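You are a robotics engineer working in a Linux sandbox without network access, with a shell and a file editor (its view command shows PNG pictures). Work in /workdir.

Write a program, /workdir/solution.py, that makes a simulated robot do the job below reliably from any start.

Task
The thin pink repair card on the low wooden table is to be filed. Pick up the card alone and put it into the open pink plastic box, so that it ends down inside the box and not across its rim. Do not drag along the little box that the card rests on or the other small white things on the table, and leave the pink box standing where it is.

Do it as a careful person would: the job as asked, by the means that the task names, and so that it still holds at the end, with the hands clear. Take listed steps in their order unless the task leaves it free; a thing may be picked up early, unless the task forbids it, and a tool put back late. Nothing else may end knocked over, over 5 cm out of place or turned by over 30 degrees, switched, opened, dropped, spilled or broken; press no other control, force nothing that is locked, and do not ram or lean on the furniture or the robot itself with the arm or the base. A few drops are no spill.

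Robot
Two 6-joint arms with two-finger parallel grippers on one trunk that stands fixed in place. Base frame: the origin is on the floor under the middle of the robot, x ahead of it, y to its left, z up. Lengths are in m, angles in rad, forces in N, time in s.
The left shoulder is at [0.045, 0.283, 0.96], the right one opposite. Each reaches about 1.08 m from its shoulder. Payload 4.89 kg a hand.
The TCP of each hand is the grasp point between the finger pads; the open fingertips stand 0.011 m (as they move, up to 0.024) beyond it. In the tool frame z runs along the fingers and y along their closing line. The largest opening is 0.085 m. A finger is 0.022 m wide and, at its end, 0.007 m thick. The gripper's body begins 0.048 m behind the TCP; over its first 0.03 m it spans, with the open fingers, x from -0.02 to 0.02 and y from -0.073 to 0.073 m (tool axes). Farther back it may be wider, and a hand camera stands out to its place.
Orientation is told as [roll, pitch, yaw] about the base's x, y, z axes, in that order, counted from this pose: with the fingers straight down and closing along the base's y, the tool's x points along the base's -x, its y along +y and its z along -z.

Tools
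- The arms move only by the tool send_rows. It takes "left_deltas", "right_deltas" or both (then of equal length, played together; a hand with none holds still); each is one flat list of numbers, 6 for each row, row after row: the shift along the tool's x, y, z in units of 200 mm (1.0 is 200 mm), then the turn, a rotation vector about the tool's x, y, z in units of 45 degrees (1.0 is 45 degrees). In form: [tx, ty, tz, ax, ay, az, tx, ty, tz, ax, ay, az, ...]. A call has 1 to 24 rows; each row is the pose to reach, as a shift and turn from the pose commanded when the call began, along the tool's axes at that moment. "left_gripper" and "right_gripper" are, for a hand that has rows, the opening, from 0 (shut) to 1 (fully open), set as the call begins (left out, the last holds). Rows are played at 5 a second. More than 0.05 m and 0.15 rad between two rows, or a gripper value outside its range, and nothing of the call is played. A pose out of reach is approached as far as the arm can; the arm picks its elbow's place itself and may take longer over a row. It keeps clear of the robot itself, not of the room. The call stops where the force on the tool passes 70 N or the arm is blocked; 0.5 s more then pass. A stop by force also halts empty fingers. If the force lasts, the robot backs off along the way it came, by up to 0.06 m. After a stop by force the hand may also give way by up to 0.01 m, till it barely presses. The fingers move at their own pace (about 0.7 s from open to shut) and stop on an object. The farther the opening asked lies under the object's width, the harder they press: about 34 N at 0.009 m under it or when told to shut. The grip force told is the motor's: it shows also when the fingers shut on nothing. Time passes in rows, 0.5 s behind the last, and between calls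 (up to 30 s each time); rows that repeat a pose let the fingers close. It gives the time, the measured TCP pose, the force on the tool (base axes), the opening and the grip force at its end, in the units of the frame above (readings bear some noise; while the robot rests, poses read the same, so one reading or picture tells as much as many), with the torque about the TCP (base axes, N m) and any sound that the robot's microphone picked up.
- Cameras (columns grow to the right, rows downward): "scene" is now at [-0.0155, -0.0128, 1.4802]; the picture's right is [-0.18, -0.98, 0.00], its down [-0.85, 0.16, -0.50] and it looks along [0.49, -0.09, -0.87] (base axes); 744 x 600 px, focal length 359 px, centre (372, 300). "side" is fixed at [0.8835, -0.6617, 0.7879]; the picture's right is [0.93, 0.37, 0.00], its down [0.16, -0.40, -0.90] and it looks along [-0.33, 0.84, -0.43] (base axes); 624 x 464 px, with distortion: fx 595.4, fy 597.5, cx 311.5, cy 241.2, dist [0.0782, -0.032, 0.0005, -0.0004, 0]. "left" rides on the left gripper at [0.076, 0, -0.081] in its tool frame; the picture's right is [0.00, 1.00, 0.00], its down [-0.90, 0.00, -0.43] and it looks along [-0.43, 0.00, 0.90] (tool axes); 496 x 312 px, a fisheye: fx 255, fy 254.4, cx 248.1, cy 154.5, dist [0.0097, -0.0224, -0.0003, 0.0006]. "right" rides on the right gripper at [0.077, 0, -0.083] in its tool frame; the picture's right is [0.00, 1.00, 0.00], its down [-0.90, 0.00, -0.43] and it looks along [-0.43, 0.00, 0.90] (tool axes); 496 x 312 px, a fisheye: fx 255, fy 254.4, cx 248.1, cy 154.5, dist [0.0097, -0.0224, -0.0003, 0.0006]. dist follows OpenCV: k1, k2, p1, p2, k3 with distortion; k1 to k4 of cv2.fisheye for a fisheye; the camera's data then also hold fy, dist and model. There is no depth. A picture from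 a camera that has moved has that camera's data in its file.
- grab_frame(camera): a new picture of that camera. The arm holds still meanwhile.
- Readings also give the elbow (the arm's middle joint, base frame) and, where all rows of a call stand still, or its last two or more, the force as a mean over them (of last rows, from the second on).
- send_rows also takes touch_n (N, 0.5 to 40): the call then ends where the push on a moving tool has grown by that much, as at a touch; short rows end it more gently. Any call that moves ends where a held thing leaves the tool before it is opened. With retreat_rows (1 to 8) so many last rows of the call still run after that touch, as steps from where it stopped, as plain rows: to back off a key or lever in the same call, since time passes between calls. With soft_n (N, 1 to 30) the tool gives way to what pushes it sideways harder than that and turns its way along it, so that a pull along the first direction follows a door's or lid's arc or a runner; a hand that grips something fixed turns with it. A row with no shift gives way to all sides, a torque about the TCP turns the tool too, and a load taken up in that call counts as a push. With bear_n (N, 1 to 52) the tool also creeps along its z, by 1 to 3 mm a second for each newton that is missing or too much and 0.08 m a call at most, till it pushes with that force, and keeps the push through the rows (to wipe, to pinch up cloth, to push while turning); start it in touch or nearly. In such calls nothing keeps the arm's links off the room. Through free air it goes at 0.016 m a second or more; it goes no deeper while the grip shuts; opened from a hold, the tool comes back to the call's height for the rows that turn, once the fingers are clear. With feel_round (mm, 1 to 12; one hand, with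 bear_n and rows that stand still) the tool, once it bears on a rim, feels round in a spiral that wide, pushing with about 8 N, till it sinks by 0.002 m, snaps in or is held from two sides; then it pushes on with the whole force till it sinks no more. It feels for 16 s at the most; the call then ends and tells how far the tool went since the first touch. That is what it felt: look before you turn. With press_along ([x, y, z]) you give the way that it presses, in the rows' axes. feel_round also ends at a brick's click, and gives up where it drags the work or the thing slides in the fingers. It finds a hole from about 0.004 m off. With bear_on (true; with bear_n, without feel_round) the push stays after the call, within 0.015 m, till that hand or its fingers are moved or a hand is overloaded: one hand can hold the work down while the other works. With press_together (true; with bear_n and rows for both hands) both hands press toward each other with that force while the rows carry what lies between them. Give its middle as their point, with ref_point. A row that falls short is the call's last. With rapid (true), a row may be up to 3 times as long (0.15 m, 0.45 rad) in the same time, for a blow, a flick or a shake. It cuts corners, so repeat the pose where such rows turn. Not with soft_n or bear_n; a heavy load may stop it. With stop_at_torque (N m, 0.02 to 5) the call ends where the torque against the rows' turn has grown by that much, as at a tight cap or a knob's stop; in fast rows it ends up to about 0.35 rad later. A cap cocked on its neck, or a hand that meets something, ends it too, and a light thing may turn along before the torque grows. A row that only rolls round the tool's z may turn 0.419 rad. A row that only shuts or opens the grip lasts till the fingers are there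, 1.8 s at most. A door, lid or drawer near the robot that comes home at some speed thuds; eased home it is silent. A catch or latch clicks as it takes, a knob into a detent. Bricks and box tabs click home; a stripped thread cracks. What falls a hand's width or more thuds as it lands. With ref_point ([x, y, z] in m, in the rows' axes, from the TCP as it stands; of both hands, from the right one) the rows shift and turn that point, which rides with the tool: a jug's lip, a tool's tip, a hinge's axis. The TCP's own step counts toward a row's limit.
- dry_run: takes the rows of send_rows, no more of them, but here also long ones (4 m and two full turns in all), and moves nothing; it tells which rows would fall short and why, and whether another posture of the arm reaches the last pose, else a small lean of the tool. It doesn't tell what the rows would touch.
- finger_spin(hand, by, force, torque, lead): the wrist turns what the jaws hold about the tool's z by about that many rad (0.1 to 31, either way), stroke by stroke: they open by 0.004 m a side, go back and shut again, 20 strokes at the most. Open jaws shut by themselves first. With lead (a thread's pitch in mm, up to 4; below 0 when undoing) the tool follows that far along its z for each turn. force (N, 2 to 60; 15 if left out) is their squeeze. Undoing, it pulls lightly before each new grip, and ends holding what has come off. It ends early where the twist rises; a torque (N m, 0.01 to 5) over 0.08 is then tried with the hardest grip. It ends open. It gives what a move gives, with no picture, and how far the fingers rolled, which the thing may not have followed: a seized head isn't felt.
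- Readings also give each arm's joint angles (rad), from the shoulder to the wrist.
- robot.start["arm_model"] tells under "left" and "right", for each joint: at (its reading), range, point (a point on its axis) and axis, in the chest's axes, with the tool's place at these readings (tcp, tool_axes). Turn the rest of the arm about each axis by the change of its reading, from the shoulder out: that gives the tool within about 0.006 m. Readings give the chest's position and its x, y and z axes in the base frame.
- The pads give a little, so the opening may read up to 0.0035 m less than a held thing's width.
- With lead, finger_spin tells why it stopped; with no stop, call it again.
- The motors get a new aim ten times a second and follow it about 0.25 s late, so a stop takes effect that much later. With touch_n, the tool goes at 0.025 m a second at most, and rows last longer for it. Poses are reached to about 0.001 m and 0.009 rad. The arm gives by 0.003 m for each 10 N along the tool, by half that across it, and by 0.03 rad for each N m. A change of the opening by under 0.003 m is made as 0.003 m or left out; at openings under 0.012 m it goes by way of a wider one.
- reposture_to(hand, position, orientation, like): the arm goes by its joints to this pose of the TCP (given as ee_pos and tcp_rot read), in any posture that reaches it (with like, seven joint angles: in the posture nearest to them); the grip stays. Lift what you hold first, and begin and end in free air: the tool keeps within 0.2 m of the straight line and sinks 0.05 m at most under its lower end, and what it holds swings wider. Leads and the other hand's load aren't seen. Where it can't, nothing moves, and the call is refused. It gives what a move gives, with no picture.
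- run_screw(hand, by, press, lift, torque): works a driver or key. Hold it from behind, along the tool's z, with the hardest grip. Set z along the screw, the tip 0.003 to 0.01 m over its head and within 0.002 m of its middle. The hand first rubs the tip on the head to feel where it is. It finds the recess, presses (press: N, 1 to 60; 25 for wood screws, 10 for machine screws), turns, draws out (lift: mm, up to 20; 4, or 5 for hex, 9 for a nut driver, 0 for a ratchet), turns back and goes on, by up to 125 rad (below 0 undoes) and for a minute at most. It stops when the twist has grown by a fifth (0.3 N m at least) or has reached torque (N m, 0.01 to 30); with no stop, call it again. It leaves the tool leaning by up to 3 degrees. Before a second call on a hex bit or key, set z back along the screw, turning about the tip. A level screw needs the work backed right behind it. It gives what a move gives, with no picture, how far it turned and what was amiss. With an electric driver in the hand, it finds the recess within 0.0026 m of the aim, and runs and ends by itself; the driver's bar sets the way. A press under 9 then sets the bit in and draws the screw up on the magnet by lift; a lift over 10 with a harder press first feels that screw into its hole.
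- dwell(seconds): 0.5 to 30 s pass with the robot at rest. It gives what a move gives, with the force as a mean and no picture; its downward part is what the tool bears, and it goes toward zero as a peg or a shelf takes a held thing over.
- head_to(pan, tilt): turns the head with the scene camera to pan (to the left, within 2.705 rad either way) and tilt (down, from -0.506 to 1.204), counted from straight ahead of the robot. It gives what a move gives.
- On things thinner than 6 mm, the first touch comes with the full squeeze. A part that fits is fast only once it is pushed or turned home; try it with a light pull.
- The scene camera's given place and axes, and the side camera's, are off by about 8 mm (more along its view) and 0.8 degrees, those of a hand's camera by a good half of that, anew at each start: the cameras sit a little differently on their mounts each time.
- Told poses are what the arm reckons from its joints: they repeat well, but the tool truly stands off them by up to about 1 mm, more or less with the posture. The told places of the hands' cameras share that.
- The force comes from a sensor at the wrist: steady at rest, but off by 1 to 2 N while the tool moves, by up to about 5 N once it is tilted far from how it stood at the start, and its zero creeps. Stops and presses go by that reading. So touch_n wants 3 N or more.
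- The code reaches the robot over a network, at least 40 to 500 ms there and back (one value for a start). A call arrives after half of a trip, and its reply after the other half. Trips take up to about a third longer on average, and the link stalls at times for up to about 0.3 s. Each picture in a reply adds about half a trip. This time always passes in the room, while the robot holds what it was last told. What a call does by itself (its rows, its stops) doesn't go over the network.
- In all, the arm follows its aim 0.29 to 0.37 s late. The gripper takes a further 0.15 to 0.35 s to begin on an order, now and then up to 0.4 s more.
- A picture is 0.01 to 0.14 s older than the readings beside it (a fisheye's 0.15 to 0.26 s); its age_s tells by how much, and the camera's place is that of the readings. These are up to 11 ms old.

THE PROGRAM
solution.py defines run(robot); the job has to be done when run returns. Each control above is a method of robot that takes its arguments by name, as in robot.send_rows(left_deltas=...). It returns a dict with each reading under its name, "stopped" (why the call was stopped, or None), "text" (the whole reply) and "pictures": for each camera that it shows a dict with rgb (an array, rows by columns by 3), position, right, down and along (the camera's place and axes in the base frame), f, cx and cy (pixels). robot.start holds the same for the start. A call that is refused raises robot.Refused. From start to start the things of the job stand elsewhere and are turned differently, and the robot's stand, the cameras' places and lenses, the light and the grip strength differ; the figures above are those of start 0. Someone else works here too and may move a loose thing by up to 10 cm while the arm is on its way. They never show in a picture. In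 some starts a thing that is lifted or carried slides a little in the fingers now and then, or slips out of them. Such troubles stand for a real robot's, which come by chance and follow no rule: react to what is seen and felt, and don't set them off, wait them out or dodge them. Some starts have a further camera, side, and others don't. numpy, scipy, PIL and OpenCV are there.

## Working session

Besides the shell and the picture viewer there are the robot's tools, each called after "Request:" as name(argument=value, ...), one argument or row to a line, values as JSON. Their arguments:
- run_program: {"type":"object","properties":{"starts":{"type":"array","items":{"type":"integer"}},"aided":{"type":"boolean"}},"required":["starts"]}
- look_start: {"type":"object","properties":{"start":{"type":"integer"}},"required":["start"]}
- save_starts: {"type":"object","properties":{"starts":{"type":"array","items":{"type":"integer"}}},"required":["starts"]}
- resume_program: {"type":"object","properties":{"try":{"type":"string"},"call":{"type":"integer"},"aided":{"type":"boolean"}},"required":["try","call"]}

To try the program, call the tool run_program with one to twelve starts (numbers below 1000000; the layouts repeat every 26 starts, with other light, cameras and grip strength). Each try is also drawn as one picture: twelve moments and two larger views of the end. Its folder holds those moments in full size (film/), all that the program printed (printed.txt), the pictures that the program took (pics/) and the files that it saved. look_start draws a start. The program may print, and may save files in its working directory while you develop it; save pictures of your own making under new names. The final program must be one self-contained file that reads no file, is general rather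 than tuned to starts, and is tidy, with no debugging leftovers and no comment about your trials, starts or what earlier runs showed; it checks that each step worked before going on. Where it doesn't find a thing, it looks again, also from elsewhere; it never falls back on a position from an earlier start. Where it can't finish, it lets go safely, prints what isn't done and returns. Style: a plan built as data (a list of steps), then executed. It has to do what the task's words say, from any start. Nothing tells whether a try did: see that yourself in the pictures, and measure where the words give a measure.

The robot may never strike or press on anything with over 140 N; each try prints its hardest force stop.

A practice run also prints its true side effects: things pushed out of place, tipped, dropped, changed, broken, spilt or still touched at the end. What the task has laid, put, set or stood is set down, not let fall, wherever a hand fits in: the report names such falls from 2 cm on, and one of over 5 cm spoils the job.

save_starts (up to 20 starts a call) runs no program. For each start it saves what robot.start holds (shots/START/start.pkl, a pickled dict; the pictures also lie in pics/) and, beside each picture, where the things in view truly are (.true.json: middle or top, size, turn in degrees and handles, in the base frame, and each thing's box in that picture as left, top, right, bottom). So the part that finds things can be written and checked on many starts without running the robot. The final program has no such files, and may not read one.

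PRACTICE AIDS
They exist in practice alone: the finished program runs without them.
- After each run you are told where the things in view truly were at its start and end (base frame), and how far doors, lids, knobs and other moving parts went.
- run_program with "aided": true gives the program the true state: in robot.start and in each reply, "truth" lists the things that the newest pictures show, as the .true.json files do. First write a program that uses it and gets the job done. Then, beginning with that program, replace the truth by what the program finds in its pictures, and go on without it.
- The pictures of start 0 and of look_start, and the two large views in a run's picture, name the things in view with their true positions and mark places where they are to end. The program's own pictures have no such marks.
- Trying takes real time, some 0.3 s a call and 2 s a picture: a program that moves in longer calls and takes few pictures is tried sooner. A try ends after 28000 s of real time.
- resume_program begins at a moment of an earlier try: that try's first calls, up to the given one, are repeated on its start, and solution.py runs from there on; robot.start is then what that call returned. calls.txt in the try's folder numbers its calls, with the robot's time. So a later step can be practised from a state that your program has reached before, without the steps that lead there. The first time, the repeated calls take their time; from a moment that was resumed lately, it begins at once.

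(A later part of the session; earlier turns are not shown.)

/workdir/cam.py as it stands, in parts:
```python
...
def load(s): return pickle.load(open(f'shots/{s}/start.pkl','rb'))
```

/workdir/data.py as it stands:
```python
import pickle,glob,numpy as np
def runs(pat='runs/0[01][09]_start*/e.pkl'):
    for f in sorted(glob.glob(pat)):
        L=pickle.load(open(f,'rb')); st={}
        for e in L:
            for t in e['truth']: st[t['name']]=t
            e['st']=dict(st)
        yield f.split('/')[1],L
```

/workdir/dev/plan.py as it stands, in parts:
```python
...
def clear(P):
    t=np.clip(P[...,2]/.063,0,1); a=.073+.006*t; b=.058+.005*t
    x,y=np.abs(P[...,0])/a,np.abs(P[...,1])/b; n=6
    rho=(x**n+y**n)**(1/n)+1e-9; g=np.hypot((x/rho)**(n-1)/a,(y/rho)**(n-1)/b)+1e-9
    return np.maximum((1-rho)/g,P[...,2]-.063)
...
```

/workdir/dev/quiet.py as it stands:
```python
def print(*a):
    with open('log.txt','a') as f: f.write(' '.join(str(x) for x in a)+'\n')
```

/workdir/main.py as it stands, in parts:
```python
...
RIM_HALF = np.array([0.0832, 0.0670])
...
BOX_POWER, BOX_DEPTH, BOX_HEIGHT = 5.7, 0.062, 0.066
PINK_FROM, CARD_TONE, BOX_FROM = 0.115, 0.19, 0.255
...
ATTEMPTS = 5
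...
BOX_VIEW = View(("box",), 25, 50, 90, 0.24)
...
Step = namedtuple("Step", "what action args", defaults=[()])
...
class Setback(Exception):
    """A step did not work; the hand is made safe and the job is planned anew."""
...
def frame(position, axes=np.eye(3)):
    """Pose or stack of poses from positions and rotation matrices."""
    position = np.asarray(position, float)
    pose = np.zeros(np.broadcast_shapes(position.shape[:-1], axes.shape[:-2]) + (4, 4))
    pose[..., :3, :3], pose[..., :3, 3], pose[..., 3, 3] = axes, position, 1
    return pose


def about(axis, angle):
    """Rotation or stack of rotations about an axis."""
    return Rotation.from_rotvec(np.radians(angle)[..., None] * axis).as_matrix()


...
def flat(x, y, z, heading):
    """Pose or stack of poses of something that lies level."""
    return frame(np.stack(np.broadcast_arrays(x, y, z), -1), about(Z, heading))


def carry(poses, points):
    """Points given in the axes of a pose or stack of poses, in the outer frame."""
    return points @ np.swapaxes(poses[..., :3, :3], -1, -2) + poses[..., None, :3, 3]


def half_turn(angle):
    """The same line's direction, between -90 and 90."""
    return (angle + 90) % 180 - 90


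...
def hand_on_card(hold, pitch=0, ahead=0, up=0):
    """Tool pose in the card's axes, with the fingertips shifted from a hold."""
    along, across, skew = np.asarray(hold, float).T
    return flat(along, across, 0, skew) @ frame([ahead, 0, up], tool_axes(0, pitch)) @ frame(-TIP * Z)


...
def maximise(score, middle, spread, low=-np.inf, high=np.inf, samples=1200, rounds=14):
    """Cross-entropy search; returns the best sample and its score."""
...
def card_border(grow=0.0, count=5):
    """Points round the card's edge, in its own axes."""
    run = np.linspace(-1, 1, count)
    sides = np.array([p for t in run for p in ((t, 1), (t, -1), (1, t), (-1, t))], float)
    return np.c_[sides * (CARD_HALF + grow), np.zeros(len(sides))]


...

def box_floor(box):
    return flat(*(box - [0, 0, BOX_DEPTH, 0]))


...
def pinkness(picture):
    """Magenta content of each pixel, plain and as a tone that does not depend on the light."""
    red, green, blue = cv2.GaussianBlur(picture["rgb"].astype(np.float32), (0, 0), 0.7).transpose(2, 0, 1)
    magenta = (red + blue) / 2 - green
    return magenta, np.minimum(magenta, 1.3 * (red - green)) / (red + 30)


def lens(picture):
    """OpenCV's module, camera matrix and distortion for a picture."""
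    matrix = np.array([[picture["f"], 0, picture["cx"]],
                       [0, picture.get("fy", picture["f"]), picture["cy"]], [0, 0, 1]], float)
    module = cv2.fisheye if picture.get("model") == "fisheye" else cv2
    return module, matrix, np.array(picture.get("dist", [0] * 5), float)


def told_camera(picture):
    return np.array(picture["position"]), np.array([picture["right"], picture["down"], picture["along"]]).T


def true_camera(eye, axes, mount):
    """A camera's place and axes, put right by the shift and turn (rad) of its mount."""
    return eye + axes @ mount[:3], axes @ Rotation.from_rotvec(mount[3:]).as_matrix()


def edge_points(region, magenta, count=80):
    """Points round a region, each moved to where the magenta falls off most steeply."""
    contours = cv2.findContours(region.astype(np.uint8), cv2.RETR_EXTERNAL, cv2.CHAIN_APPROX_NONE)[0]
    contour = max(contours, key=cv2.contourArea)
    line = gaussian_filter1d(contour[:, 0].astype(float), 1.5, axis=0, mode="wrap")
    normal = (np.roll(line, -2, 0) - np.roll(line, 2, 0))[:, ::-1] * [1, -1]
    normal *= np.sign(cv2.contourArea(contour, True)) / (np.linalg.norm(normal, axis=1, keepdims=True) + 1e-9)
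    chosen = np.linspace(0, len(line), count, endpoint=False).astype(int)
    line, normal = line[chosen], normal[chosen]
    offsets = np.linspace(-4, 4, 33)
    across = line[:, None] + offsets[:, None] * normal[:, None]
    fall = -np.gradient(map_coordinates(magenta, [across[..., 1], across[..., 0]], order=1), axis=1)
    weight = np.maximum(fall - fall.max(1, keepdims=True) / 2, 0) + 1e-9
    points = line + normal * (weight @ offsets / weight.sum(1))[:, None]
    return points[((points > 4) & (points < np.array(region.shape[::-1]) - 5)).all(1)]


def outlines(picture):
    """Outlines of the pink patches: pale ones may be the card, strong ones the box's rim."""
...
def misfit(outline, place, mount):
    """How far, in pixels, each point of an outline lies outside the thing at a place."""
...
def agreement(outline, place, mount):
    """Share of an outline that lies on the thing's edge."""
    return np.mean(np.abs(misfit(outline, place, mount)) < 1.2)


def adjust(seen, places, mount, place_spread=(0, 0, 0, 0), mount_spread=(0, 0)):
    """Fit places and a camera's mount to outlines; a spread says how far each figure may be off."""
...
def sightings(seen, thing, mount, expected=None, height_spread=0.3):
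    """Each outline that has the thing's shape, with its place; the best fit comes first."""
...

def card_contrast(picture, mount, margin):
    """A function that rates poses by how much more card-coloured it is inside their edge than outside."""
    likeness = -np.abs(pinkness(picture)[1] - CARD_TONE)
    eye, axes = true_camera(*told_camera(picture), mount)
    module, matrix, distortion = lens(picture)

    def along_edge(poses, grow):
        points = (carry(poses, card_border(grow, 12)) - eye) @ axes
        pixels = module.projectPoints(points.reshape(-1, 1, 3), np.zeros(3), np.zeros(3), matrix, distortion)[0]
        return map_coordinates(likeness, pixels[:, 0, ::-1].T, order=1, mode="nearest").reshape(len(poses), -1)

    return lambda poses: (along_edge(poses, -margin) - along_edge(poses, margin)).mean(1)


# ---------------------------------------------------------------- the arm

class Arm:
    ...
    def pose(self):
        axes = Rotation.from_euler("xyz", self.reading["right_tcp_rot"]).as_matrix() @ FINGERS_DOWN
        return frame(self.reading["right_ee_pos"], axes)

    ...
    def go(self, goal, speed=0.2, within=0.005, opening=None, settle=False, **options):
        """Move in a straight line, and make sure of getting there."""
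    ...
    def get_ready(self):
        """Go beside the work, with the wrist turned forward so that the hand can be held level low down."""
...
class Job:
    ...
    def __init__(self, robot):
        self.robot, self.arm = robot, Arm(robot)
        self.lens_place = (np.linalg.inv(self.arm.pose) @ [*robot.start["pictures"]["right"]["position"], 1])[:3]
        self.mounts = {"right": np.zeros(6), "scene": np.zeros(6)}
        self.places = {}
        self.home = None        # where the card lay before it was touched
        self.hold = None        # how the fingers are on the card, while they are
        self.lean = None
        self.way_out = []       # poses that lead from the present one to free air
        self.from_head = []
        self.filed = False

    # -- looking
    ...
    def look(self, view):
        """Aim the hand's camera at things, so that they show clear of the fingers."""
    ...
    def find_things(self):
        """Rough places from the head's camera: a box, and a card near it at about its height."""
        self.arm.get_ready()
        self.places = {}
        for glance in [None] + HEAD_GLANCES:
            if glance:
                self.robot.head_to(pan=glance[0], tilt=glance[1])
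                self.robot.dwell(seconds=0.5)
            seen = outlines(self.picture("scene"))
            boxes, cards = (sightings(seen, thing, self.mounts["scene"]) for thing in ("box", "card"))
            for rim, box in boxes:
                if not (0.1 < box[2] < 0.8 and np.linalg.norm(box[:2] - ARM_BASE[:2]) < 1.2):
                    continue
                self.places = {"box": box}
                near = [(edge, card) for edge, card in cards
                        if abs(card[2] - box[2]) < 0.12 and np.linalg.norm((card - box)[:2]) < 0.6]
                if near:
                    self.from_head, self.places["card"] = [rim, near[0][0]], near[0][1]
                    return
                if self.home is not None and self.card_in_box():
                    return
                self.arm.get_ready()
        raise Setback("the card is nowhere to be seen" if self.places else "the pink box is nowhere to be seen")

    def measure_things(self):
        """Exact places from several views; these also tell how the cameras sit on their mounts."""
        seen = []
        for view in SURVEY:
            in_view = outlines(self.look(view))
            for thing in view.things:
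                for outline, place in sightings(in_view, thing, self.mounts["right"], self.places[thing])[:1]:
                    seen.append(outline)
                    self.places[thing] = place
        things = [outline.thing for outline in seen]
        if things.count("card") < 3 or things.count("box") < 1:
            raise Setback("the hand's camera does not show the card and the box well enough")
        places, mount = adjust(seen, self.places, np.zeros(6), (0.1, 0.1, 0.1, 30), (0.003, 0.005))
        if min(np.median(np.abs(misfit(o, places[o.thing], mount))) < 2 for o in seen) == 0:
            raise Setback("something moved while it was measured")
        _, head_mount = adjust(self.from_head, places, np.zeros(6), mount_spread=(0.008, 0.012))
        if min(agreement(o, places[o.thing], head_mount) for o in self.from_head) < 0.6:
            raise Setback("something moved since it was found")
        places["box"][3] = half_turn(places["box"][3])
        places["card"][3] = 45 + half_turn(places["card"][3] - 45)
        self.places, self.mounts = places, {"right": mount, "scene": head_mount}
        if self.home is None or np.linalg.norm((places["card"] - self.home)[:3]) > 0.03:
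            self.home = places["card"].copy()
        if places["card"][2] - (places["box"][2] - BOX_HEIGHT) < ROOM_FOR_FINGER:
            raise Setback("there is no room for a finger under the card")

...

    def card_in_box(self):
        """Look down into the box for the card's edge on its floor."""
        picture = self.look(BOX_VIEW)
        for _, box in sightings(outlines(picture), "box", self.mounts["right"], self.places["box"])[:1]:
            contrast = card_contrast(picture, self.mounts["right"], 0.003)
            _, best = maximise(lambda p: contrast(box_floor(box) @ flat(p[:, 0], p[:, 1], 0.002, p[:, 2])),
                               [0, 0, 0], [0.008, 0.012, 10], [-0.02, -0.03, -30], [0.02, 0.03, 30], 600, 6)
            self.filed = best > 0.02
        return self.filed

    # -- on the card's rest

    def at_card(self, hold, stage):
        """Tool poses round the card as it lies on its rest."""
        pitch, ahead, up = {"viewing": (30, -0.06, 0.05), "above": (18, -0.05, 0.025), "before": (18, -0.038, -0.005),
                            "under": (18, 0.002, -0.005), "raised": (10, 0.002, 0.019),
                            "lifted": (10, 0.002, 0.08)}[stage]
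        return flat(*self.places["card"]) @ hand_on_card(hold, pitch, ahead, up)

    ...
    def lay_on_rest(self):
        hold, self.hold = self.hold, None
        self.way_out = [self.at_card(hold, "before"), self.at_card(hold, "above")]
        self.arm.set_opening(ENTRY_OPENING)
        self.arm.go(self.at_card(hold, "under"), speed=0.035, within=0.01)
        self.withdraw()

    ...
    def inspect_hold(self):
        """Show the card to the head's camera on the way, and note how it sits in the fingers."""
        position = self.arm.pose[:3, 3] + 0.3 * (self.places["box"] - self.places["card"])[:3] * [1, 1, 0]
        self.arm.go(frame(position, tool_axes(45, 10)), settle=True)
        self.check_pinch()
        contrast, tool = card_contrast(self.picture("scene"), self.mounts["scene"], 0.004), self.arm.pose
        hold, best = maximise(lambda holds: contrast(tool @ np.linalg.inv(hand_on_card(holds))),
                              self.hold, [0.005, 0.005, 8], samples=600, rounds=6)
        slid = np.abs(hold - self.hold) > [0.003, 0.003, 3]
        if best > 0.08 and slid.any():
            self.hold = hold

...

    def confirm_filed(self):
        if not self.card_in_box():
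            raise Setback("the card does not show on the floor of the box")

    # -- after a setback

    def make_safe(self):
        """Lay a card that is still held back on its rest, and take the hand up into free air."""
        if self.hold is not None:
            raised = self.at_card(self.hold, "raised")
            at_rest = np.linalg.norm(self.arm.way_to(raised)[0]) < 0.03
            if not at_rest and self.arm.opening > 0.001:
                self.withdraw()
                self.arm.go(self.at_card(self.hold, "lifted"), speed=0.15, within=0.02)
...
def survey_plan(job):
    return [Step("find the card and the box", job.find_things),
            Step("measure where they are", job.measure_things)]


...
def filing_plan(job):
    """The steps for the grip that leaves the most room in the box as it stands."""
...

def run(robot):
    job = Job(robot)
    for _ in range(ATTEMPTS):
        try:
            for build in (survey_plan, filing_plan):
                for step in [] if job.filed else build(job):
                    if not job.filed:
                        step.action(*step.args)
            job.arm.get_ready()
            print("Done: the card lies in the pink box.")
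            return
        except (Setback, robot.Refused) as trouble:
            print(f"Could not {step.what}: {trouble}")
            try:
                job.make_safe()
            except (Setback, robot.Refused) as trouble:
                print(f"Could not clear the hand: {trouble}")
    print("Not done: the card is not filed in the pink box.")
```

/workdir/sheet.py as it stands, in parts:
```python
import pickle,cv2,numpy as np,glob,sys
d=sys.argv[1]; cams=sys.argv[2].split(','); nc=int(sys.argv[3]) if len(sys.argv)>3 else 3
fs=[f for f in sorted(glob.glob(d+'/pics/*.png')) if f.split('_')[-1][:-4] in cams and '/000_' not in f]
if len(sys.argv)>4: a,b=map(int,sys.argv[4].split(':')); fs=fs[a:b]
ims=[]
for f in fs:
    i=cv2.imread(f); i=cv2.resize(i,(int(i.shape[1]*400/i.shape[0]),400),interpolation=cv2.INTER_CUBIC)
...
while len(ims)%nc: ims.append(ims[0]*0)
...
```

View /workdir/o.png

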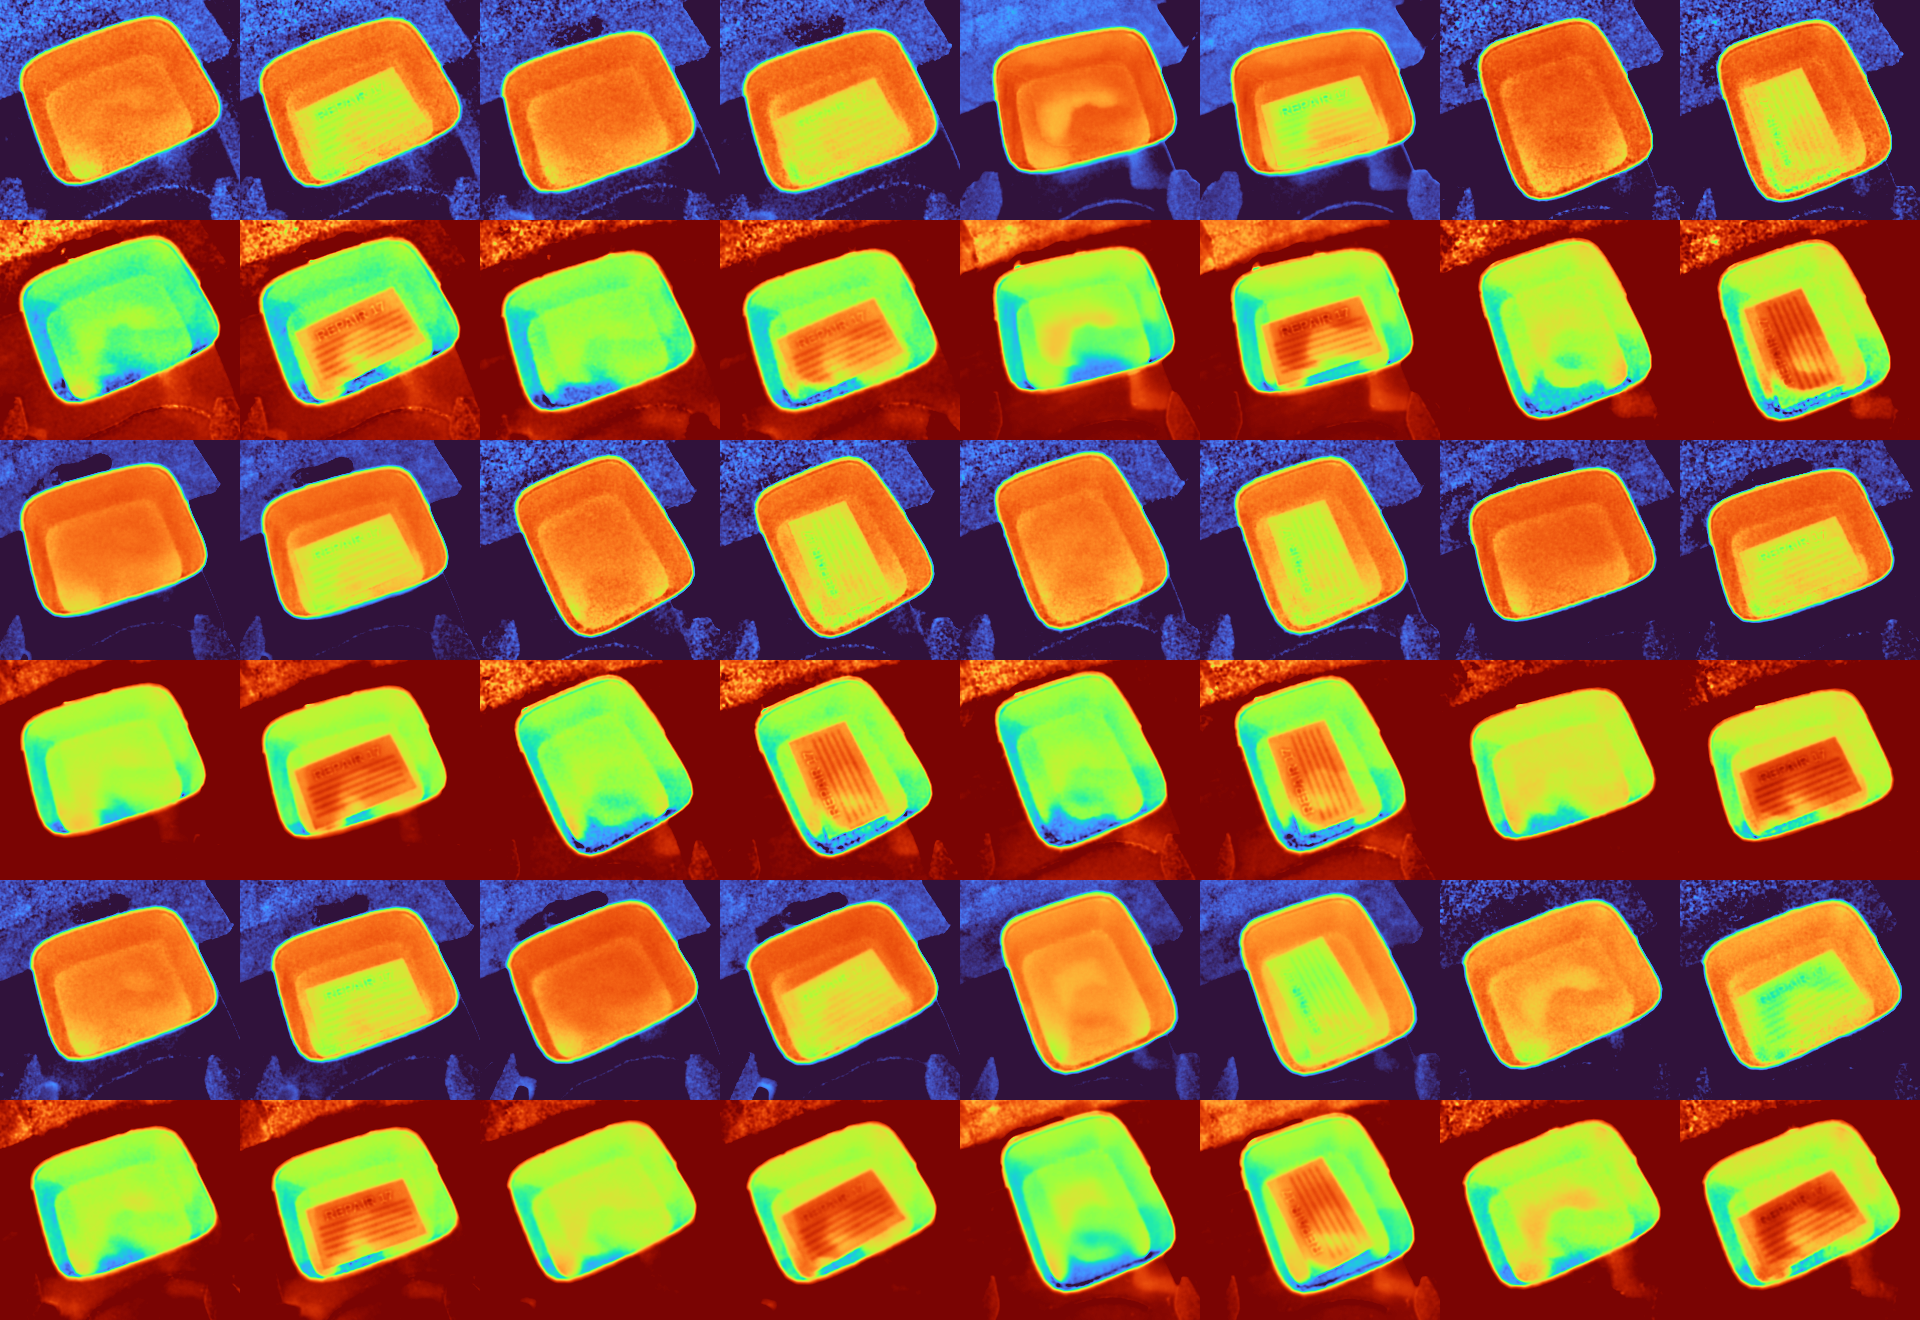

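```bash
cd /workdir && cat > t6.py <<'E'
from main import *
from data import runs
np.set_printoptions(precision=3,suppress=True,linewidth=200)
def samp(picture,mount,pts):
    eye, axes = true_camera(*told_camera(picture), mount)
    module, matrix, distortion = lens(picture)
    points=(pts-eye)@axes
    pixels = module.projectPoints(points.reshape(-1, 1, 3), np.zeros(3), np.zeros(3), matrix, distortion)[0]
    return map_coordinates(pinkness(picture)[1], pixels[:, 0, ::-1].T, order=1, mode="nearest")
for name,L in runs():
    out=[]
    for e in (L[0],L[-1]):
        k=L[1]['st']['pink box']; b=np.r_[np.array(k['top'])+[0,0,.062],half_turn(k['yaw'])]
        os_=[o for o in outlines(e['pic']) if o.thing=='box']
        S=sightings(os_,'box',np.zeros(6),b)
        if not S:
            out.append('none %d'%len(os_)); 
            for o in os_:
                pl=adjust([o],{'box':b},np.zeros(6),(.3,.3,.3,90))[0]['box']; print(pl-b,agreement(o,pl,np.zeros(6)),misfit(o,pl,np.zeros(6)).round(1))
            continue
        box=S[0][1]
        g=np.array([(x,y,0) for x in np.linspace(-.045,.045,9) for y in np.linspace(-.02,.02,5)])
        mid=samp(e['pic'],np.zeros(6),carry(box_floor(box),g))
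        ring=np.array([(np.sign(np.cos(a))*abs(np.cos(a))**(2/5.7)*.07,np.sign(np.sin(a))*abs(np.sin(a))**(2/5.7)*.055,0) for a in np.linspace(0,6.28,40)])
        wall=samp(e['pic'],np.zeros(6),carry(flat(*box),ring))
        out.append('%.2f %.3f %.3f %.2f'%(agreement(S[0][0],box,np.zeros(6)),np.median(mid),np.percentile(wall,70),np.median(mid)/np.percentile(wall,70)))
    print(name,out)
E
python t6.py
```

```text
009_start1 ['1.00 0.300 0.306 0.98', '1.00 0.219 0.305 0.72']
009_start18 ['1.00 0.308 0.312 0.99', '1.00 0.233 0.310 0.75']
009_start2 ['1.00 0.296 0.320 0.93', '1.00 0.219 0.315 0.69']
009_start4 ['1.00 0.317 0.318 1.00', '1.00 0.241 0.316 0.76']
[ 0.003  0.008 -0.005  0.232] 0.475 [  0.    0.1   0.2   0.1  -0.2  -0.    0.2  -0.1  -0.1   0.1   0.5   0.1  -0.   -0.1  -0.1  -0.1  -0.2  -0.2  -0.1   0.5   0.7  -2.8  -3.1 -15.7 -16.3 -26.3 -36.3 -39.6 -40.9 -38.1 -46.4 -59.7 -73.4
 -57.1 -78.6 -63.  -56.9 -52.  -45.8 -48.9 -44.4 -37.7 -36.5 -39.6 -42.6 -56.7 -47.3 -42.8 -42.1 -41.6 -38.2 -38.8 -36.1 -35.1 -32.8 -27.8 -24.4 -20.7 -11.3 -10.6 -11.7 -12.2  -3.1  -0.2   0.7   0.7
  -0.2   0.6   0.7   0.3  -0.3  -0.4  -0.   -0.2  -0.3  -0.1   0.1   0.1   0.5   0.3]
010_start10 ['1.00 0.310 0.313 0.99', 'none 1']
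010_start11 ['1.00 0.305 0.310 0.98', '1.00 0.229 0.308 0.74']
010_start12 ['0.95 0.302 0.306 0.99', '0.91 0.224 0.306 0.73']
010_start13 ['1.00 0.315 0.319 0.99', '1.00 0.232 0.315 0.74']
[ 0.007 -0.003 -0.008 -0.138] 0.45 [ -0.   -0.1  -0.   -0.2  -0.2  -0.1  -0.2   0.1  -0.    0.1   0.2  -0.1   0.   -0.1  -0.2   0.2   0.4  -0.3   0.2   0.   -3.6  -3.7  -9.  -18.  -21.9 -24.1 -27.6 -36.5 -36.5 -35.8 -36.3 -48.4 -62.3
 -73.6 -58.6 -66.6 -49.6 -44.4 -41.1 -47.2 -41.2 -35.2 -35.2 -35.6 -36.  -38.6 -38.3 -41.3 -41.9 -42.7 -51.8 -36.5 -43.4 -30.5 -26.9 -23.1 -23.3 -12.9 -13.1  -9.6 -12.8 -12.3 -12.7  -3.8   0.2   0.1
   0.3   0.4   0.2   0.2  -0.2  -0.6  -0.2   0.1   0.2  -0.3   0.3  -0.1   0.4   0.4]
010_start14 ['1.00 0.302 0.306 0.99', 'none 1']
[ 0.008 -0.001 -0.004 -0.334] 0.4625 [  0.2   0.    0.1   0.1   0.    0.1  -0.2  -0.2   0.1  -0.2   0.2  -0.2  -0.   -0.1   0.   -0.2   0.2  -0.1   0.3   0.6  -4.5 -11.1 -17.3 -21.9 -31.7 -32.2 -38.1 -40.8 -49.3 -55.1 -65.5 -74.4 -55.7
 -73.9 -58.3 -61.  -60.3 -67.8 -48.1 -54.5 -42.9 -33.7 -41.6 -39.  -38.8 -41.3 -41.9 -45.3 -47.9 -51.3 -64.8 -49.2 -46.3 -38.  -27.7 -23.9 -23.6 -16.3 -14.2 -13.7  -4.6  -3.6  -3.8   0.4   0.6   0.3
  -0.4  -0.4   0.    0.    0.5   0.1  -0.5  -0.6  -0.1  -0.3   0.    0.2   0.6   0.4]
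010_start15 ['1.00 0.317 0.320 0.99', 'none 1']
010_start16 ['1.00 0.287 0.294 0.98', '1.00 0.205 0.290 0.70']
010_start3 ['1.00 0.273 0.294 0.93', '1.00 0.185 0.291 0.64']
010_start6 ['1.00 0.265 0.309 0.86', '1.00 0.197 0.305 0.65']
010_start7 ['1.00 0.317 0.315 1.01', '1.00 0.235 0.313 0.75']
010_start8 ['1.00 0.308 0.308 1.00', '1.00 0.224 0.311 0.72']
[ 0.007  0.002 -0.005  0.441] 0.5125 [  0.    0.    0.1   0.2  -0.    0.2   0.    0.    0.   -0.2   0.3   0.1  -0.   -0.1   0.    0.    0.    0.1   0.   -0.3  -0.4   0.1   0.4  -3.1  -3.5  -8.7 -20.7 -25.4 -28.2 -36.  -34.4 -35.7 -35.7
 -47.4 -59.3 -71.9 -58.9 -79.4 -60.8 -48.4 -40.9 -39.5 -42.9 -45.3 -37.9 -36.5 -33.1 -33.7 -30.7 -30.1 -29.7 -29.4 -32.5 -32.8 -36.1 -36.2 -30.8 -22.9 -20.2 -12.4  -3.4  -3.    0.8   0.8   0.7   0.6
   0.4   0.1   0.2  -0.1  -0.6  -0.5   0.1  -0.1  -0.2  -0.1   0.2   0.    0.1   0. ]
010_start9 ['1.00 0.285 0.317 0.90', 'none 1']
```

```bash
cd /workdir && python - <<'E'
s=open('main.py').read()
s=s.replace('''    """Points round a region, each moved to where the magenta falls off most steeply."""
    contours = cv2.findContours(region.astype(np.uint8), cv2.RETR_EXTERNAL, cv2.CHAIN_APPROX_NONE)[0]
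    contour = max(contours, key=cv2.contourArea)
''','''    """Points round a region's hull, each moved to where the magenta falls off most steeply."""
    hull = cv2.convexHull(largest_contour(region))
    contour = largest_contour(cv2.fillConvexPoly(np.zeros(region.shape, np.uint8), hull, 1))
''')
s=s.replace('''def edge_points(''','''def largest_contour(region):
    contours = cv2.findContours(region.astype(np.uint8), cv2.RETR_EXTERNAL, cv2.CHAIN_APPROX_NONE)[0]
    return max(contours, key=cv2.contourArea)


def edge_points(''')
a=s.index('def card_contrast'); b=s.index('# ---------------------------------------------------------------- the arm\n')
s=s[:a]+'''def tone_reader(picture, mount):
    """A function that tells the tone that the picture shows at points of the base frame."""
    tone = pinkness(picture)[1]
    eye, axes = true_camera(*told_camera(picture), mount)
    module, matrix, distortion = lens(picture)

    def tone_at(points):
        ahead = ((points - eye) @ axes).reshape(-1, 1, 3)
        pixels = module.projectPoints(ahead, np.zeros(3), np.zeros(3), matrix, distortion)[0]
        return map_coordinates(tone, pixels[:, 0, ::-1].T, order=1, mode="nearest").reshape(points.shape[:-1])

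    return tone_at


def card_contrast(tone_at, poses):
    """How much more card-coloured it is just inside the card's edge than outside, for each pose."""
    inside, outside = (np.abs(tone_at(carry(poses, card_border(grow, 12))) - CARD_TONE) for grow in (-0.004, 0.004))
    return (outside - inside).mean(-1)


def floor_tone(tone_at, box):
    """Tone of the middle of the box's floor as a share of its walls' tone; the card makes it paler."""
    middle = np.array([(x, y, 0) for x in np.linspace(-0.045, 0.045, 9) for y in np.linspace(-0.02, 0.02, 5)])
    walls = tone_at(carry(flat(*box), rim_ring(-0.012)))
    return np.median(tone_at(carry(box_floor(box), middle))) / np.percentile(walls, 70)


def rim_is_clear(tone_at, box):
    """Whether nothing of the card's colour reaches out over the rim."""
    return np.mean(tone_at(carry(flat(*box), rim_ring(0.012))) > (PINK_FROM + CARD_TONE) / 2) < 0.05


'''+s[b:]
s=s.replace('''def box_floor(box):''','''def rim_ring(grow):
    """Points round the box's rim, in its own axes."""
    circle = about(Z, np.arange(0, 360, 6)) @ X
    return circle * np.r_[RIM_HALF + grow, 0] / np.linalg.norm(circle, BOX_POWER, axis=1, keepdims=True)


def box_floor(box):''')
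a=s.index('    def card_in_box'); b=s.index('    # -- on the card\'s rest')
s=s[:a]+'''    def card_in_box(self):
        """Look down into the box: its floor must be paler than when it was empty, and its rim clear."""
        picture = self.look(BOX_VIEW)
        tone_at = tone_reader(picture, self.mounts["right"])
        for _, box in sightings(outlines(picture), "box", self.mounts["right"], self.places["box"])[:1]:
            self.filed = floor_tone(tone_at, box) < 0.87 * self.empty_floor and rim_is_clear(tone_at, box)
        return self.filed

'''+s[b:]
s=s.replace('''        self.from_head = []
''','''        self.from_head = []     # the outlines in which the head's camera found the things
        self.empty_floor = None
''')
s=s.replace('''            in_view = outlines(self.look(view))
''','''            picture = self.look(view)
            in_view = outlines(picture)
''')
s=s.replace('''                    self.places[thing] = place
        things =''','''                    self.places[thing] = place
                    if thing == "box":
                        self.empty_floor = floor_tone(tone_reader(picture, self.mounts["right"]), place)
        things =''')
s=s.replace('''        if min(np.median(np.abs(misfit(o, places[o.thing], mount))) < 2 for o in seen) == 0:''','''        if max(np.median(np.abs(misfit(o, places[o.thing], mount))) for o in seen) > 2:''')
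s=s.replace('''        contrast, tool = card_contrast(self.picture("scene"), self.mounts["scene"], 0.004), self.arm.pose
        hold, best = maximise(lambda holds: contrast(tool @ np.linalg.inv(hand_on_card(holds))),''','''        tone_at, tool = tone_reader(self.picture("scene"), self.mounts["scene"]), self.arm.pose
        hold, best = maximise(lambda holds: card_contrast(tone_at, tool @ np.linalg.inv(hand_on_card(holds))),''')
open('main.py','w').write(s)
E
cat > t6.py <<'E'
from main import *
from data import runs
np.set_printoptions(precision=3,suppress=True,linewidth=200)
for name,L in runs():
    out=[]
    for e in (L[0],L[-1]):
        k=L[1]['st']['pink box']; b=np.r_[np.array(k['top'])+[0,0,.062],half_turn(k['yaw'])]
        os_=[o for o in outlines(e['pic']) if o.thing=='box']
        S=sightings(os_,'box',np.zeros(6),b)
        if not S: out.append('none'); continue
        box=S[0][1]; T=tone_reader(e['pic'],np.zeros(6))
        out.append('%.2f %.2f %s %.3f'%(agreement(S[0][0],box,np.zeros(6)),floor_tone(T,box),rim_is_clear(T,box),T(carry(flat(*box),rim_ring(.012))).max()))
    print(name,out)
E
python t6.py; python - <<'E'
import pickle
L=pickle.load(open('/workdir/runs/011_start17/e.pkl','rb'))
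print([e['tag'] for e in L]); print(L[0]['truth'])
E
cat runs/010_start10/printed.txt | head -20; ls runs/010_start10; head -5 runs/010_start10/calls.txt | cut -c1-200
```

```text
009_start1 ['0.99 0.97 True 0.056', '1.00 0.71 True 0.048']
009_start18 ['1.00 0.98 True 0.050', '1.00 0.75 True 0.046']
009_start2 ['0.97 0.92 True 0.065', '0.99 0.69 True 0.058']
009_start4 ['1.00 1.00 True 0.061', '1.00 0.76 True 0.044']
010_start10 ['1.00 0.98 True 0.034', '1.00 0.72 True 0.039']
010_start11 ['1.00 0.99 True 0.039', '1.00 0.74 True 0.061']
010_start12 ['0.95 0.99 True 0.051', '0.91 0.73 True 0.050']
010_start13 ['1.00 0.99 True 0.036', '1.00 0.73 True 0.031']
010_start14 ['1.00 0.98 True 0.040', '1.00 0.73 True 0.032']
010_start15 ['1.00 0.99 True 0.044', '1.00 0.73 True 0.049']
010_start16 ['1.00 0.98 True 0.038', '1.00 0.70 True 0.046']
010_start3 ['1.00 0.93 True 0.032', '1.00 0.64 True 0.033']
010_start6 ['1.00 0.85 True 0.054', '1.00 0.64 True 0.054']
010_start7 ['1.00 1.00 True 0.055', '1.00 0.74 True 0.054']
010_start8 ['1.00 0.99 True 0.044', '1.00 0.73 True 0.045']
010_start9 ['0.99 0.90 True 0.053', '1.00 0.68 True 0.053']
['start', 'm35_45_90', 'b10_45_90', 'b25_50_90', 'b45_42_90', 'b25_48_20', 'c78_35_90', 'c45_58_90', 'c20_35_90', 'c45_55_0', 'c70_35_0', 'c25_30_0']
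[{'name': 'index card', 'centre': [0.648, 0.061, 0.33], 'size': [0.127, 0.076, 0.002], 'yaw': 45.0, 'tilt': 0, 'foot_top_z': [0.329, 0.331]}, {'name': 'pink box', 'top': [0.902, -0.06, 0.304], 'size': [0.109, 0.088], 'yaw': 135.0}, {'name': 'grey running shoe', 'centre': [0.339, 0.281, 0.287], 'size': [0.264, 0.099, 0.096], 'yaw': 130.0, 'tilt': 25, 'foot_top_z': [0.186, 0.388]}, {'name': 'lid', 'centre': [0.648, 0.061, 0.324], 'size': [0.06, 0.05, 0.01], 'yaw': 15.0, 'tilt': 0, 'foot_top_z': [0.319, 0.329]}, {'name': 'black plimsoll', 'centre': [0.496, 0.388, 0.25], 'size': [0.244, 0.092, 0.089], 'yaw': -136.0, 'tilt': 67, 'foot_top_z': [0.187, 0.313]}, {'name': 'empty tack box', 'centre': [0.648, 0.061, 0.313], 'size': [0.05, 0.042, 0.025], 'yaw': 15.0, 'tilt': 0, 'foot_top_z': [0.3, 0.325]}, {'name': 'lid', 'centre': [0.651, -0.014, 0.322], 'size': [0.07, 0.056, 0.01], 'yaw': 145.0, 'tilt': 0, 'foot_top_z': [0.317, 0.327]}, {'name': 'black cable', 'centre': [0.788, -0.111, 0.303], 'corners': [[0.662, -0.083, 0.303], [0.662, -0.083, 0.303], [0.873, -0.199, 0.303], [0.871, -0.17, 0.303]], 'top_z': 0.303}, {'name': 'empty earphone case', 'centre': [0.651, -0.014, 0.312], 'size': [0.06, 0.048, 0.023], 'yaw': 145.0, 'tilt': 0, 'foot_top_z': [0.3, 0.323]}, {'name': 'black and white sneaker', 'centre': [0.392, 0.443, 0.214], 'size': [0.279, 0.105, 0.102], 'yaw': -150.0, 'tilt': 49, 'foot_top_z': [0.116, 0.312]}, {'name': 'black school shoe', 'centre': [0.466, 0.383, 0.148], 'size': [0.269, 0.101, 0.098], 'yaw': -134.0, 'tilt': 165, 'foot_top_z': [0.084, 0.211]}, {'name': 'power bank', 'centre': [0.739, 0.002, 0.311], 'size': [0.045, 0.11, 0.022], 'yaw': 17.0, 'tilt': 0, 'foot_top_z': [0.3, 0.322]}]
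calls.txt
e.pkl
film
film.png
log.txt
pics
printed.txt
solution.py
1 3.9 s reposture_to
2 6.5 s send_rows
3 7.0 s grab_frame
4 9.1 s send_rows
5 9.5 s grab_frame
```

```bash
cd /workdir && python - <<'E'
s=open('main.py').read()
s=s.replace('''                if self.home is not None and self.card_in_box():
                    return
                self.arm.get_ready()
''','')
a=s.index('    def card_in_box'); b=s.index('    # -- on the card\'s rest')
s=s[:a]+s[b:]
s=s.replace('''    def confirm_filed(self):
        if not self.card_in_box():
            raise Setback("the card does not show on the floor of the box")
''','''    def confirm_filed(self):
        """Look down into the box: its floor must be paler than when it was empty, and its rim clear."""
        picture = self.look(BOX_VIEW)
        found = sightings(outlines(picture), "box", self.mounts["right"], self.places["box"])
        if not found:
            raise Setback("the box is not where it was")
        tone_at, box = tone_reader(picture, self.mounts["right"]), found[0][1]
        if floor_tone(tone_at, box) > 0.87 * self.empty_floor:
            raise Setback("the card does not show on the floor of the box")
        if not rim_is_clear(tone_at, box):
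            raise Setback("the card reaches out over the rim")
        self.filed = True
''')
s=s.replace('''        self.way_out = []
        self.arm.go(self.at_card(self.hold, "lifted"), speed=0.1)''','''        self.way_out, self.carried = [], True
        self.arm.go(self.at_card(self.hold, "lifted"), speed=0.1)''')
s=s.replace('''        self.filed = False
''','''        self.carried = False    # whether the card has left its rest and was not laid back
        self.filed = False
''')
s=s.replace('''        hold, self.hold = self.hold, None
''','''        hold, self.hold, self.carried = self.hold, None, False
''')
s=s.replace('''        self.places = {}
        for glance in''','''        for glance in''')
s=s.replace('''                self.places = {"box": box}
                near = [(edge, card) for edge, card in cards
                        if abs(card[2] - box[2]) < 0.12 and np.linalg.norm((card - box)[:2]) < 0.6]
                if near:
                    self.from_head, self.places["card"] = [rim, near[0][0]], near[0][1]
                    return
        raise Setback("the card is nowhere to be seen" if self.places else "the pink box is nowhere to be seen")
''','''                for edge, card in cards:
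                    if abs(card[2] - box[2]) < 0.12 and np.linalg.norm((card - box)[:2]) < 0.6:
                        self.from_head, self.places = [rim, edge], {"box": box, "card": card}
                        return
        raise Setback("no pink box with a card near it is to be seen")
''')
a=s.index('def run(robot)')
s=s[:a]+'''def recovery_plan(job):
    plan = [Step("let go safely", job.make_safe)]
    return plan + [Step("find the card in the box", job.confirm_filed)] * job.carried


def execute(robot, plan):
    """Run the steps in their order; returns whether all of them worked."""
    for step in plan:
        try:
            step.action(*step.args)
        except (Setback, robot.Refused) as trouble:
            print(f"Could not {step.what}: {trouble}")
            return False
    return True


def run(robot):
    job = Job(robot)
    for _ in range(ATTEMPTS):
        if not (execute(robot, survey_plan(job)) and execute(robot, filing_plan(job))):
            execute(robot, recovery_plan(job))
        if job.filed:
            break
    execute(robot, [Step("take the hand away", job.arm.get_ready)])
    print("Done: the card lies in the pink box." if job.filed else "Not done: the card is not in the pink box.")
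'''
open('main.py','w').write(s)
E
cat > dev/wrap.py <<'E'


# ======== dev wrapper
import pickle, time, traceback
np.set_printoptions(precision=4, suppress=True, linewidth=200)
def log(*a):
    with open('log.txt','a') as f: f.write(' '.join(str(x) for x in a)+'\n')
class Spy:
    def __init__(s,robot):
        s.r=robot; s.start=robot.start; s.Refused=robot.Refused; s.L=[]; s.st={}; s.step=''; s.note(robot.start); s.n=0
    def note(s,r):
        for t in r.get('truth',[]) or []: s.st[t['name']]=t
    def __getattr__(s,n):
        f=getattr(s.r,n)
        def g(**k):
            r=f(**k); s.n+=1; s.note(r)
            if n=='grab_frame':
                s.L.append(dict(tag=s.step,cam=k['camera'],pic=r['pictures'][k['camera']],st=dict(s.st),tool=s.job.arm.pose,places={a:b.copy() for a,b in s.job.places.items()},mounts=dict(s.job.mounts),hold=s.job.hold,call=s.n))
            elif r.get('stopped'): log('   stopped',r['stopped'])
            return r
        return g
def execute(robot, plan):
    for step in plan:
        robot.step=step.action.__name__; t=time.process_time(); ok=True
        try:
            step.action(*step.args)
        except (Setback, robot.Refused) as trouble:
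            print(f"Could not {step.what}: {trouble}"); log('FAIL',trouble); ok=False
        j=robot.job; r=j.arm.reading
        log('%-15s'%robot.step,'call',robot.n,'t=%.1f'%r['clock'],'cpu=%.1f'%(time.process_time()-t),'w=%.4f'%j.arm.opening,'F',np.round(r['right_wrist_force'],1),'card',j.places.get('card'),'box',j.places.get('box'),'hold',j.hold)
        if robot.step in('measure_things','sight_card','hover_over_box','confirm_filed','find_things') and robot.st:
            c=robot.st.get('index card'); b=robot.st.get('pink box')
            log('      true card',c['centre'],c['yaw'],c['tilt'],'box',b['top'],half_turn(b['yaw']),'lean',j.lean, 'mounts',j.mounts if robot.step=='measure_things' else '')
        if not ok: return False
    return True
_Job=Job
class Job(_Job):
    def __init__(s,robot):
        super().__init__(robot); robot.job=s
_run=run
def run(robot):
    spy=Spy(robot)
    try: _run(spy)
    finally: pickle.dump(spy.L,open('e.pkl','wb'))
E
cat main.py dev/wrap.py > solution.py && python -c "import solution"
```

```text
(no output)
```

Request:
run_program(
  starts=[0,4],
  aided=true,
)

```text
start 0: the program ran to its end; ended at 265 s after 167 calls; force stops 0; side effects: none; picture: runs/012_start0/film.png
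truly, at the start (base frame, m): index card middle [0.577, 0.061, 0.33], turned 45.0 degrees; pink box top [0.832, -0.051, 0.304], turned 50.0 degrees; black cable middle [0.717, -0.111, 0.303]; lid middle [0.58, -0.014, 0.322], turned 145.0 degrees; lid middle [0.577, 0.061, 0.324], turned 15.0 degrees; empty earphone case middle [0.58, -0.014, 0.312], turned 145.0 degrees; empty tack box middle [0.577, 0.061, 0.313], turned 15.0 degrees; power bank middle [0.668, 0.002, 0.311], turned 17.0 degrees; black plimsoll middle [0.426, 0.388, 0.25], turned -136.0 degrees; pink lunch box middle [0.832, -0.051, 0.334], turned 50.0 degrees
truly, at the end (base frame, m): index card middle [0.577, 0.064, 0.33], turned 47.0 degrees; pink box top [0.832, -0.051, 0.304], turned 50.0 degrees; lid middle [0.58, -0.014, 0.322], turned 145.0 degrees; empty earphone case middle [0.58, -0.014, 0.312], turned 145.0 degrees; black cable middle [0.717, -0.111, 0.303]; lid middle [0.577, 0.061, 0.324], turned 15.0 degrees; power bank middle [0.668, 0.002, 0.311], turned 17.0 degrees; empty tack box middle [0.577, 0.061, 0.313], turned 15.0 degrees; pink lunch box middle [0.832, -0.051, 0.334], turned 50.0 degrees; black plimsoll middle [0.426, 0.388, 0.25], turned -136.0 degrees
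Could not bring it over the box: the box is not where it was
Could not find the card in the box: the card does not show on the floor of the box
Could not bring it over the box: the box is not where it was
Could not find the card in the box: the card does not show on the floor of the box
Could not bring it over the box: the box is not where it was
Could not find the card in the box: the card does not show on the floor of the box
Could not bring it over the box: the box is not where it was
Could not find the card in the box: the card does not show on the floor of the box
Could not bring it over the box: the box is not where it was
Could not find the card in the box: the card does not show on the floor of the box
Not done: the card is not in the pink box.

start 4: the program ran to its end; ended at 258 s after 167 calls; force stops 0; side effects: none; picture: runs/012_start4/film.png
truly, at the start (base frame, m): index card middle [0.612, 0.167, 0.33], turned 45.0 degrees; pink box top [0.907, 0.026, 0.304], turned 46.0 degrees; lid middle [0.612, 0.167, 0.324], turned 15.0 degrees; empty tack box middle [0.612, 0.167, 0.313], turned 15.0 degrees; black plimsoll middle [0.461, 0.494, 0.25], turned -136.0 degrees; grey running shoe middle [0.304, 0.387, 0.287], turned 130.0 degrees; lid middle [0.615, 0.092, 0.322], turned 145.0 degrees; empty earphone case middle [0.615, 0.092, 0.312], turned 145.0 degrees; black cable middle [0.752, -0.005, 0.303]; power bank middle [0.703, 0.108, 0.311], turned 17.0 degrees
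truly, at the end (base frame, m): index card middle [0.614, 0.168, 0.33], turned 45.0 degrees; pink box top [0.907, 0.026, 0.304], turned 46.0 degrees; lid middle [0.612, 0.167, 0.324], turned 15.0 degrees; empty tack box middle [0.612, 0.167, 0.313], turned 15.0 degrees; black plimsoll middle [0.461, 0.494, 0.25], turned -136.0 degrees; grey running shoe middle [0.304, 0.387, 0.287], turned 130.0 degrees; lid middle [0.615, 0.092, 0.322], turned 145.0 degrees; black cable middle [0.752, -0.005, 0.303]; empty earphone case middle [0.615, 0.092, 0.312], turned 145.0 degrees; power bank middle [0.703, 0.108, 0.311], turned 17.0 degrees
Could not bring it over the box: the box is not where it was
Could not find the card in the box: the card does not show on the floor of the box
Could not bring it over the box: the box is not where it was
Could not find the card in the box: the card does not show on the floor of the box
Could not bring it over the box: the box is not where it was
Could not find the card in the box: the card does not show on the floor of the box
Could not bring it over the box: the box is not where it was
Could not find the card in the box: the card does not show on the floor of the box
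Could not bring it over the box: the box is not where it was
Could not find the card in the box: the card does not show on the floor of the box
Not done: the card is not in the pink box.
```

```bash
cd /workdir && head -24 runs/012_start0/log.txt | cut -c1-330; python sheet.py runs/012_start0 scene,right 3 0:12
```

```text
find_things     call 3 t=4.7 cpu=0.0 w=0.0853 F [-0.4 -3.6 -4.2] card [ 0.5675  0.0679  0.346  44.4817] box [ 0.8308 -0.0443  0.3638 49.5566] hold None
      true card [0.577, 0.061, 0.33] 45.0 0 box [0.832, -0.051, 0.304] 50.0 lean None mounts 
measure_things  call 13 t=20.0 cpu=0.4 w=0.0218 F [-0.4 -3.6 -3.5] card [ 0.5771  0.061   0.3313 45.0805] box [ 0.8323 -0.0506  0.3659 49.8451] hold None
      true card [0.577, 0.061, 0.33] 45.0 0 box [0.832, -0.051, 0.304] 50.0 lean None mounts {'right': array([-0.0013,  0.0009,  0.0096, -0.0032, -0.0016,  0.    ]), 'scene': array([ 0.0011, -0.0006,  0.0018,  0.0027,  0.0042, -0.0056])}
sight_card      call 15 t=22.4 cpu=0.0 w=0.0218 F [ 0.4 -3.7 -3.6] card [ 0.5769  0.0608  0.3313 45.1597] box [ 0.8323 -0.0506  0.3659 49.8451] hold None
      true card [0.577, 0.061, 0.33] 45.0 0 box [0.832, -0.051, 0.304] 50.0 lean None mounts 
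slip_under      call 18 t=27.5 cpu=0.0 w=0.0218 F [-0.2 -4.5 -4.1] card [ 0.5769  0.0608  0.3313 45.1597] box [ 0.8323 -0.0506  0.3659 49.8451] hold None
pinch           call 20 t=30.3 cpu=0.0 w=0.0024 F [ 0.  -4.4 -5. ] card [ 0.5769  0.0608  0.3313 45.1597] box [ 0.8323 -0.0506  0.3659 49.8451] hold (-0.043, 0.019, -18)
lift_card       call 21 t=31.9 cpu=0.0 w=0.0024 F [-0.2 -4.9 -4.9] card [ 0.5769  0.0608  0.3313 45.1597] box [ 0.8323 -0.0506  0.3659 49.8451] hold (-0.043, 0.019, -18)
inspect_hold    call 23 t=33.9 cpu=0.1 w=0.0024 F [-1.3 -4.  -5.9] card [ 0.5769  0.0608  0.3313 45.1597] box [ 0.8323 -0.0506  0.3659 49.8451] hold [ -0.0462   0.0188 -17.0811]
FAIL the box is not where it was
hover_over_box  call 25 t=37.1 cpu=0.2 w=0.0024 F [ 0.  -3.8 -4.5] card [ 0.5769  0.0608  0.3313 45.1597] box [ 0.8323 -0.0506  0.3659 49.8451] hold [ -0.0462   0.0188 -17.0811]
      true card [0.817, -0.068, 0.413] 51.0 25 box [0.832, -0.051, 0.304] 50.0 lean [-0.0034 -0.      0.0022  0.0001 41.0188  0.003 ] mounts 
make_safe       call 32 t=50.4 cpu=0.0 w=0.0221 F [-0.2 -4.5 -4.7] card [ 0.5769  0.0608  0.3313 45.1597] box [ 0.8323 -0.0506  0.3659 49.8451] hold None
FAIL the card does not show on the floor of the box
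confirm_filed   call 34 t=54.4 cpu=0.0 w=0.0847 F [-0.2 -2.6 -2.9] card [ 0.5769  0.0608  0.3313 45.1597] box [ 0.8323 -0.0506  0.3659 49.8451] hold None
      true card [0.576, 0.061, 0.33] 46.0 0 box [0.832, -0.051, 0.304] 50.0 lean [-0.0034 -0.      0.0022  0.0001 41.0188  0.003 ] mounts 
find_things     call 36 t=57.0 cpu=0.0 w=0.0847 F [-0.2 -3.2 -4.4] card [ 0.5694  0.0603  0.3436 46.101 ] box [ 0.8319 -0.0508  0.3662 49.7082] hold None
      true card [0.576, 0.061, 0.33] 46.0 0 box [0.832, -0.051, 0.304] 50.0 lean [-0.0034 -0.      0.0022  0.0001 41.0188  0.003 ] mounts 
measure_things  call 46 t=71.9 cpu=0.3 w=0.0221 F [ 0.2 -3.5 -3.5] card [ 0.5755  0.0607  0.3312 46.2264] box [ 0.8323 -0.0505  0.3657 49.874 ] hold None
      true card [0.576, 0.061, 0.33] 46.0 0 box [0.832, -0.051, 0.304] 50.0 lean [-0.0034 -0.      0.0022  0.0001 41.0188  0.003 ] mounts {'right': array([-0.0014,  0.0012,  0.0096, -0.0028, -0.0018, -0.    ]), 'scene': array([ 0.0012, -0.0007,  0.0019,  0.0026,  0.0043, -0.0061])}
sight_card      call 48 t=74.3 cpu=0.1 w=0.0221 F [ 0.7 -4.2 -3.5] card [ 0.5752  0.0607  0.3312 46.1858] box [ 0.8323 -0.0505  0.3657 49.874 ] hold None
      true card [0.576, 0.061, 0.33] 46.0 0 box [0.832, -0.051, 0.304] 50.0 lean [-0.0034 -0.      0.0022  0.0001 41.0188  0.003 ] mounts 
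slip_under      call 51 t=79.2 cpu=0.0 w=0.0221 F [-0.1 -4.7 -3.9] card [ 0.5752  0.0607  0.3312 46.1858] box [ 0.8323 -0.0505  0.3657 49.874 ] hold None
```

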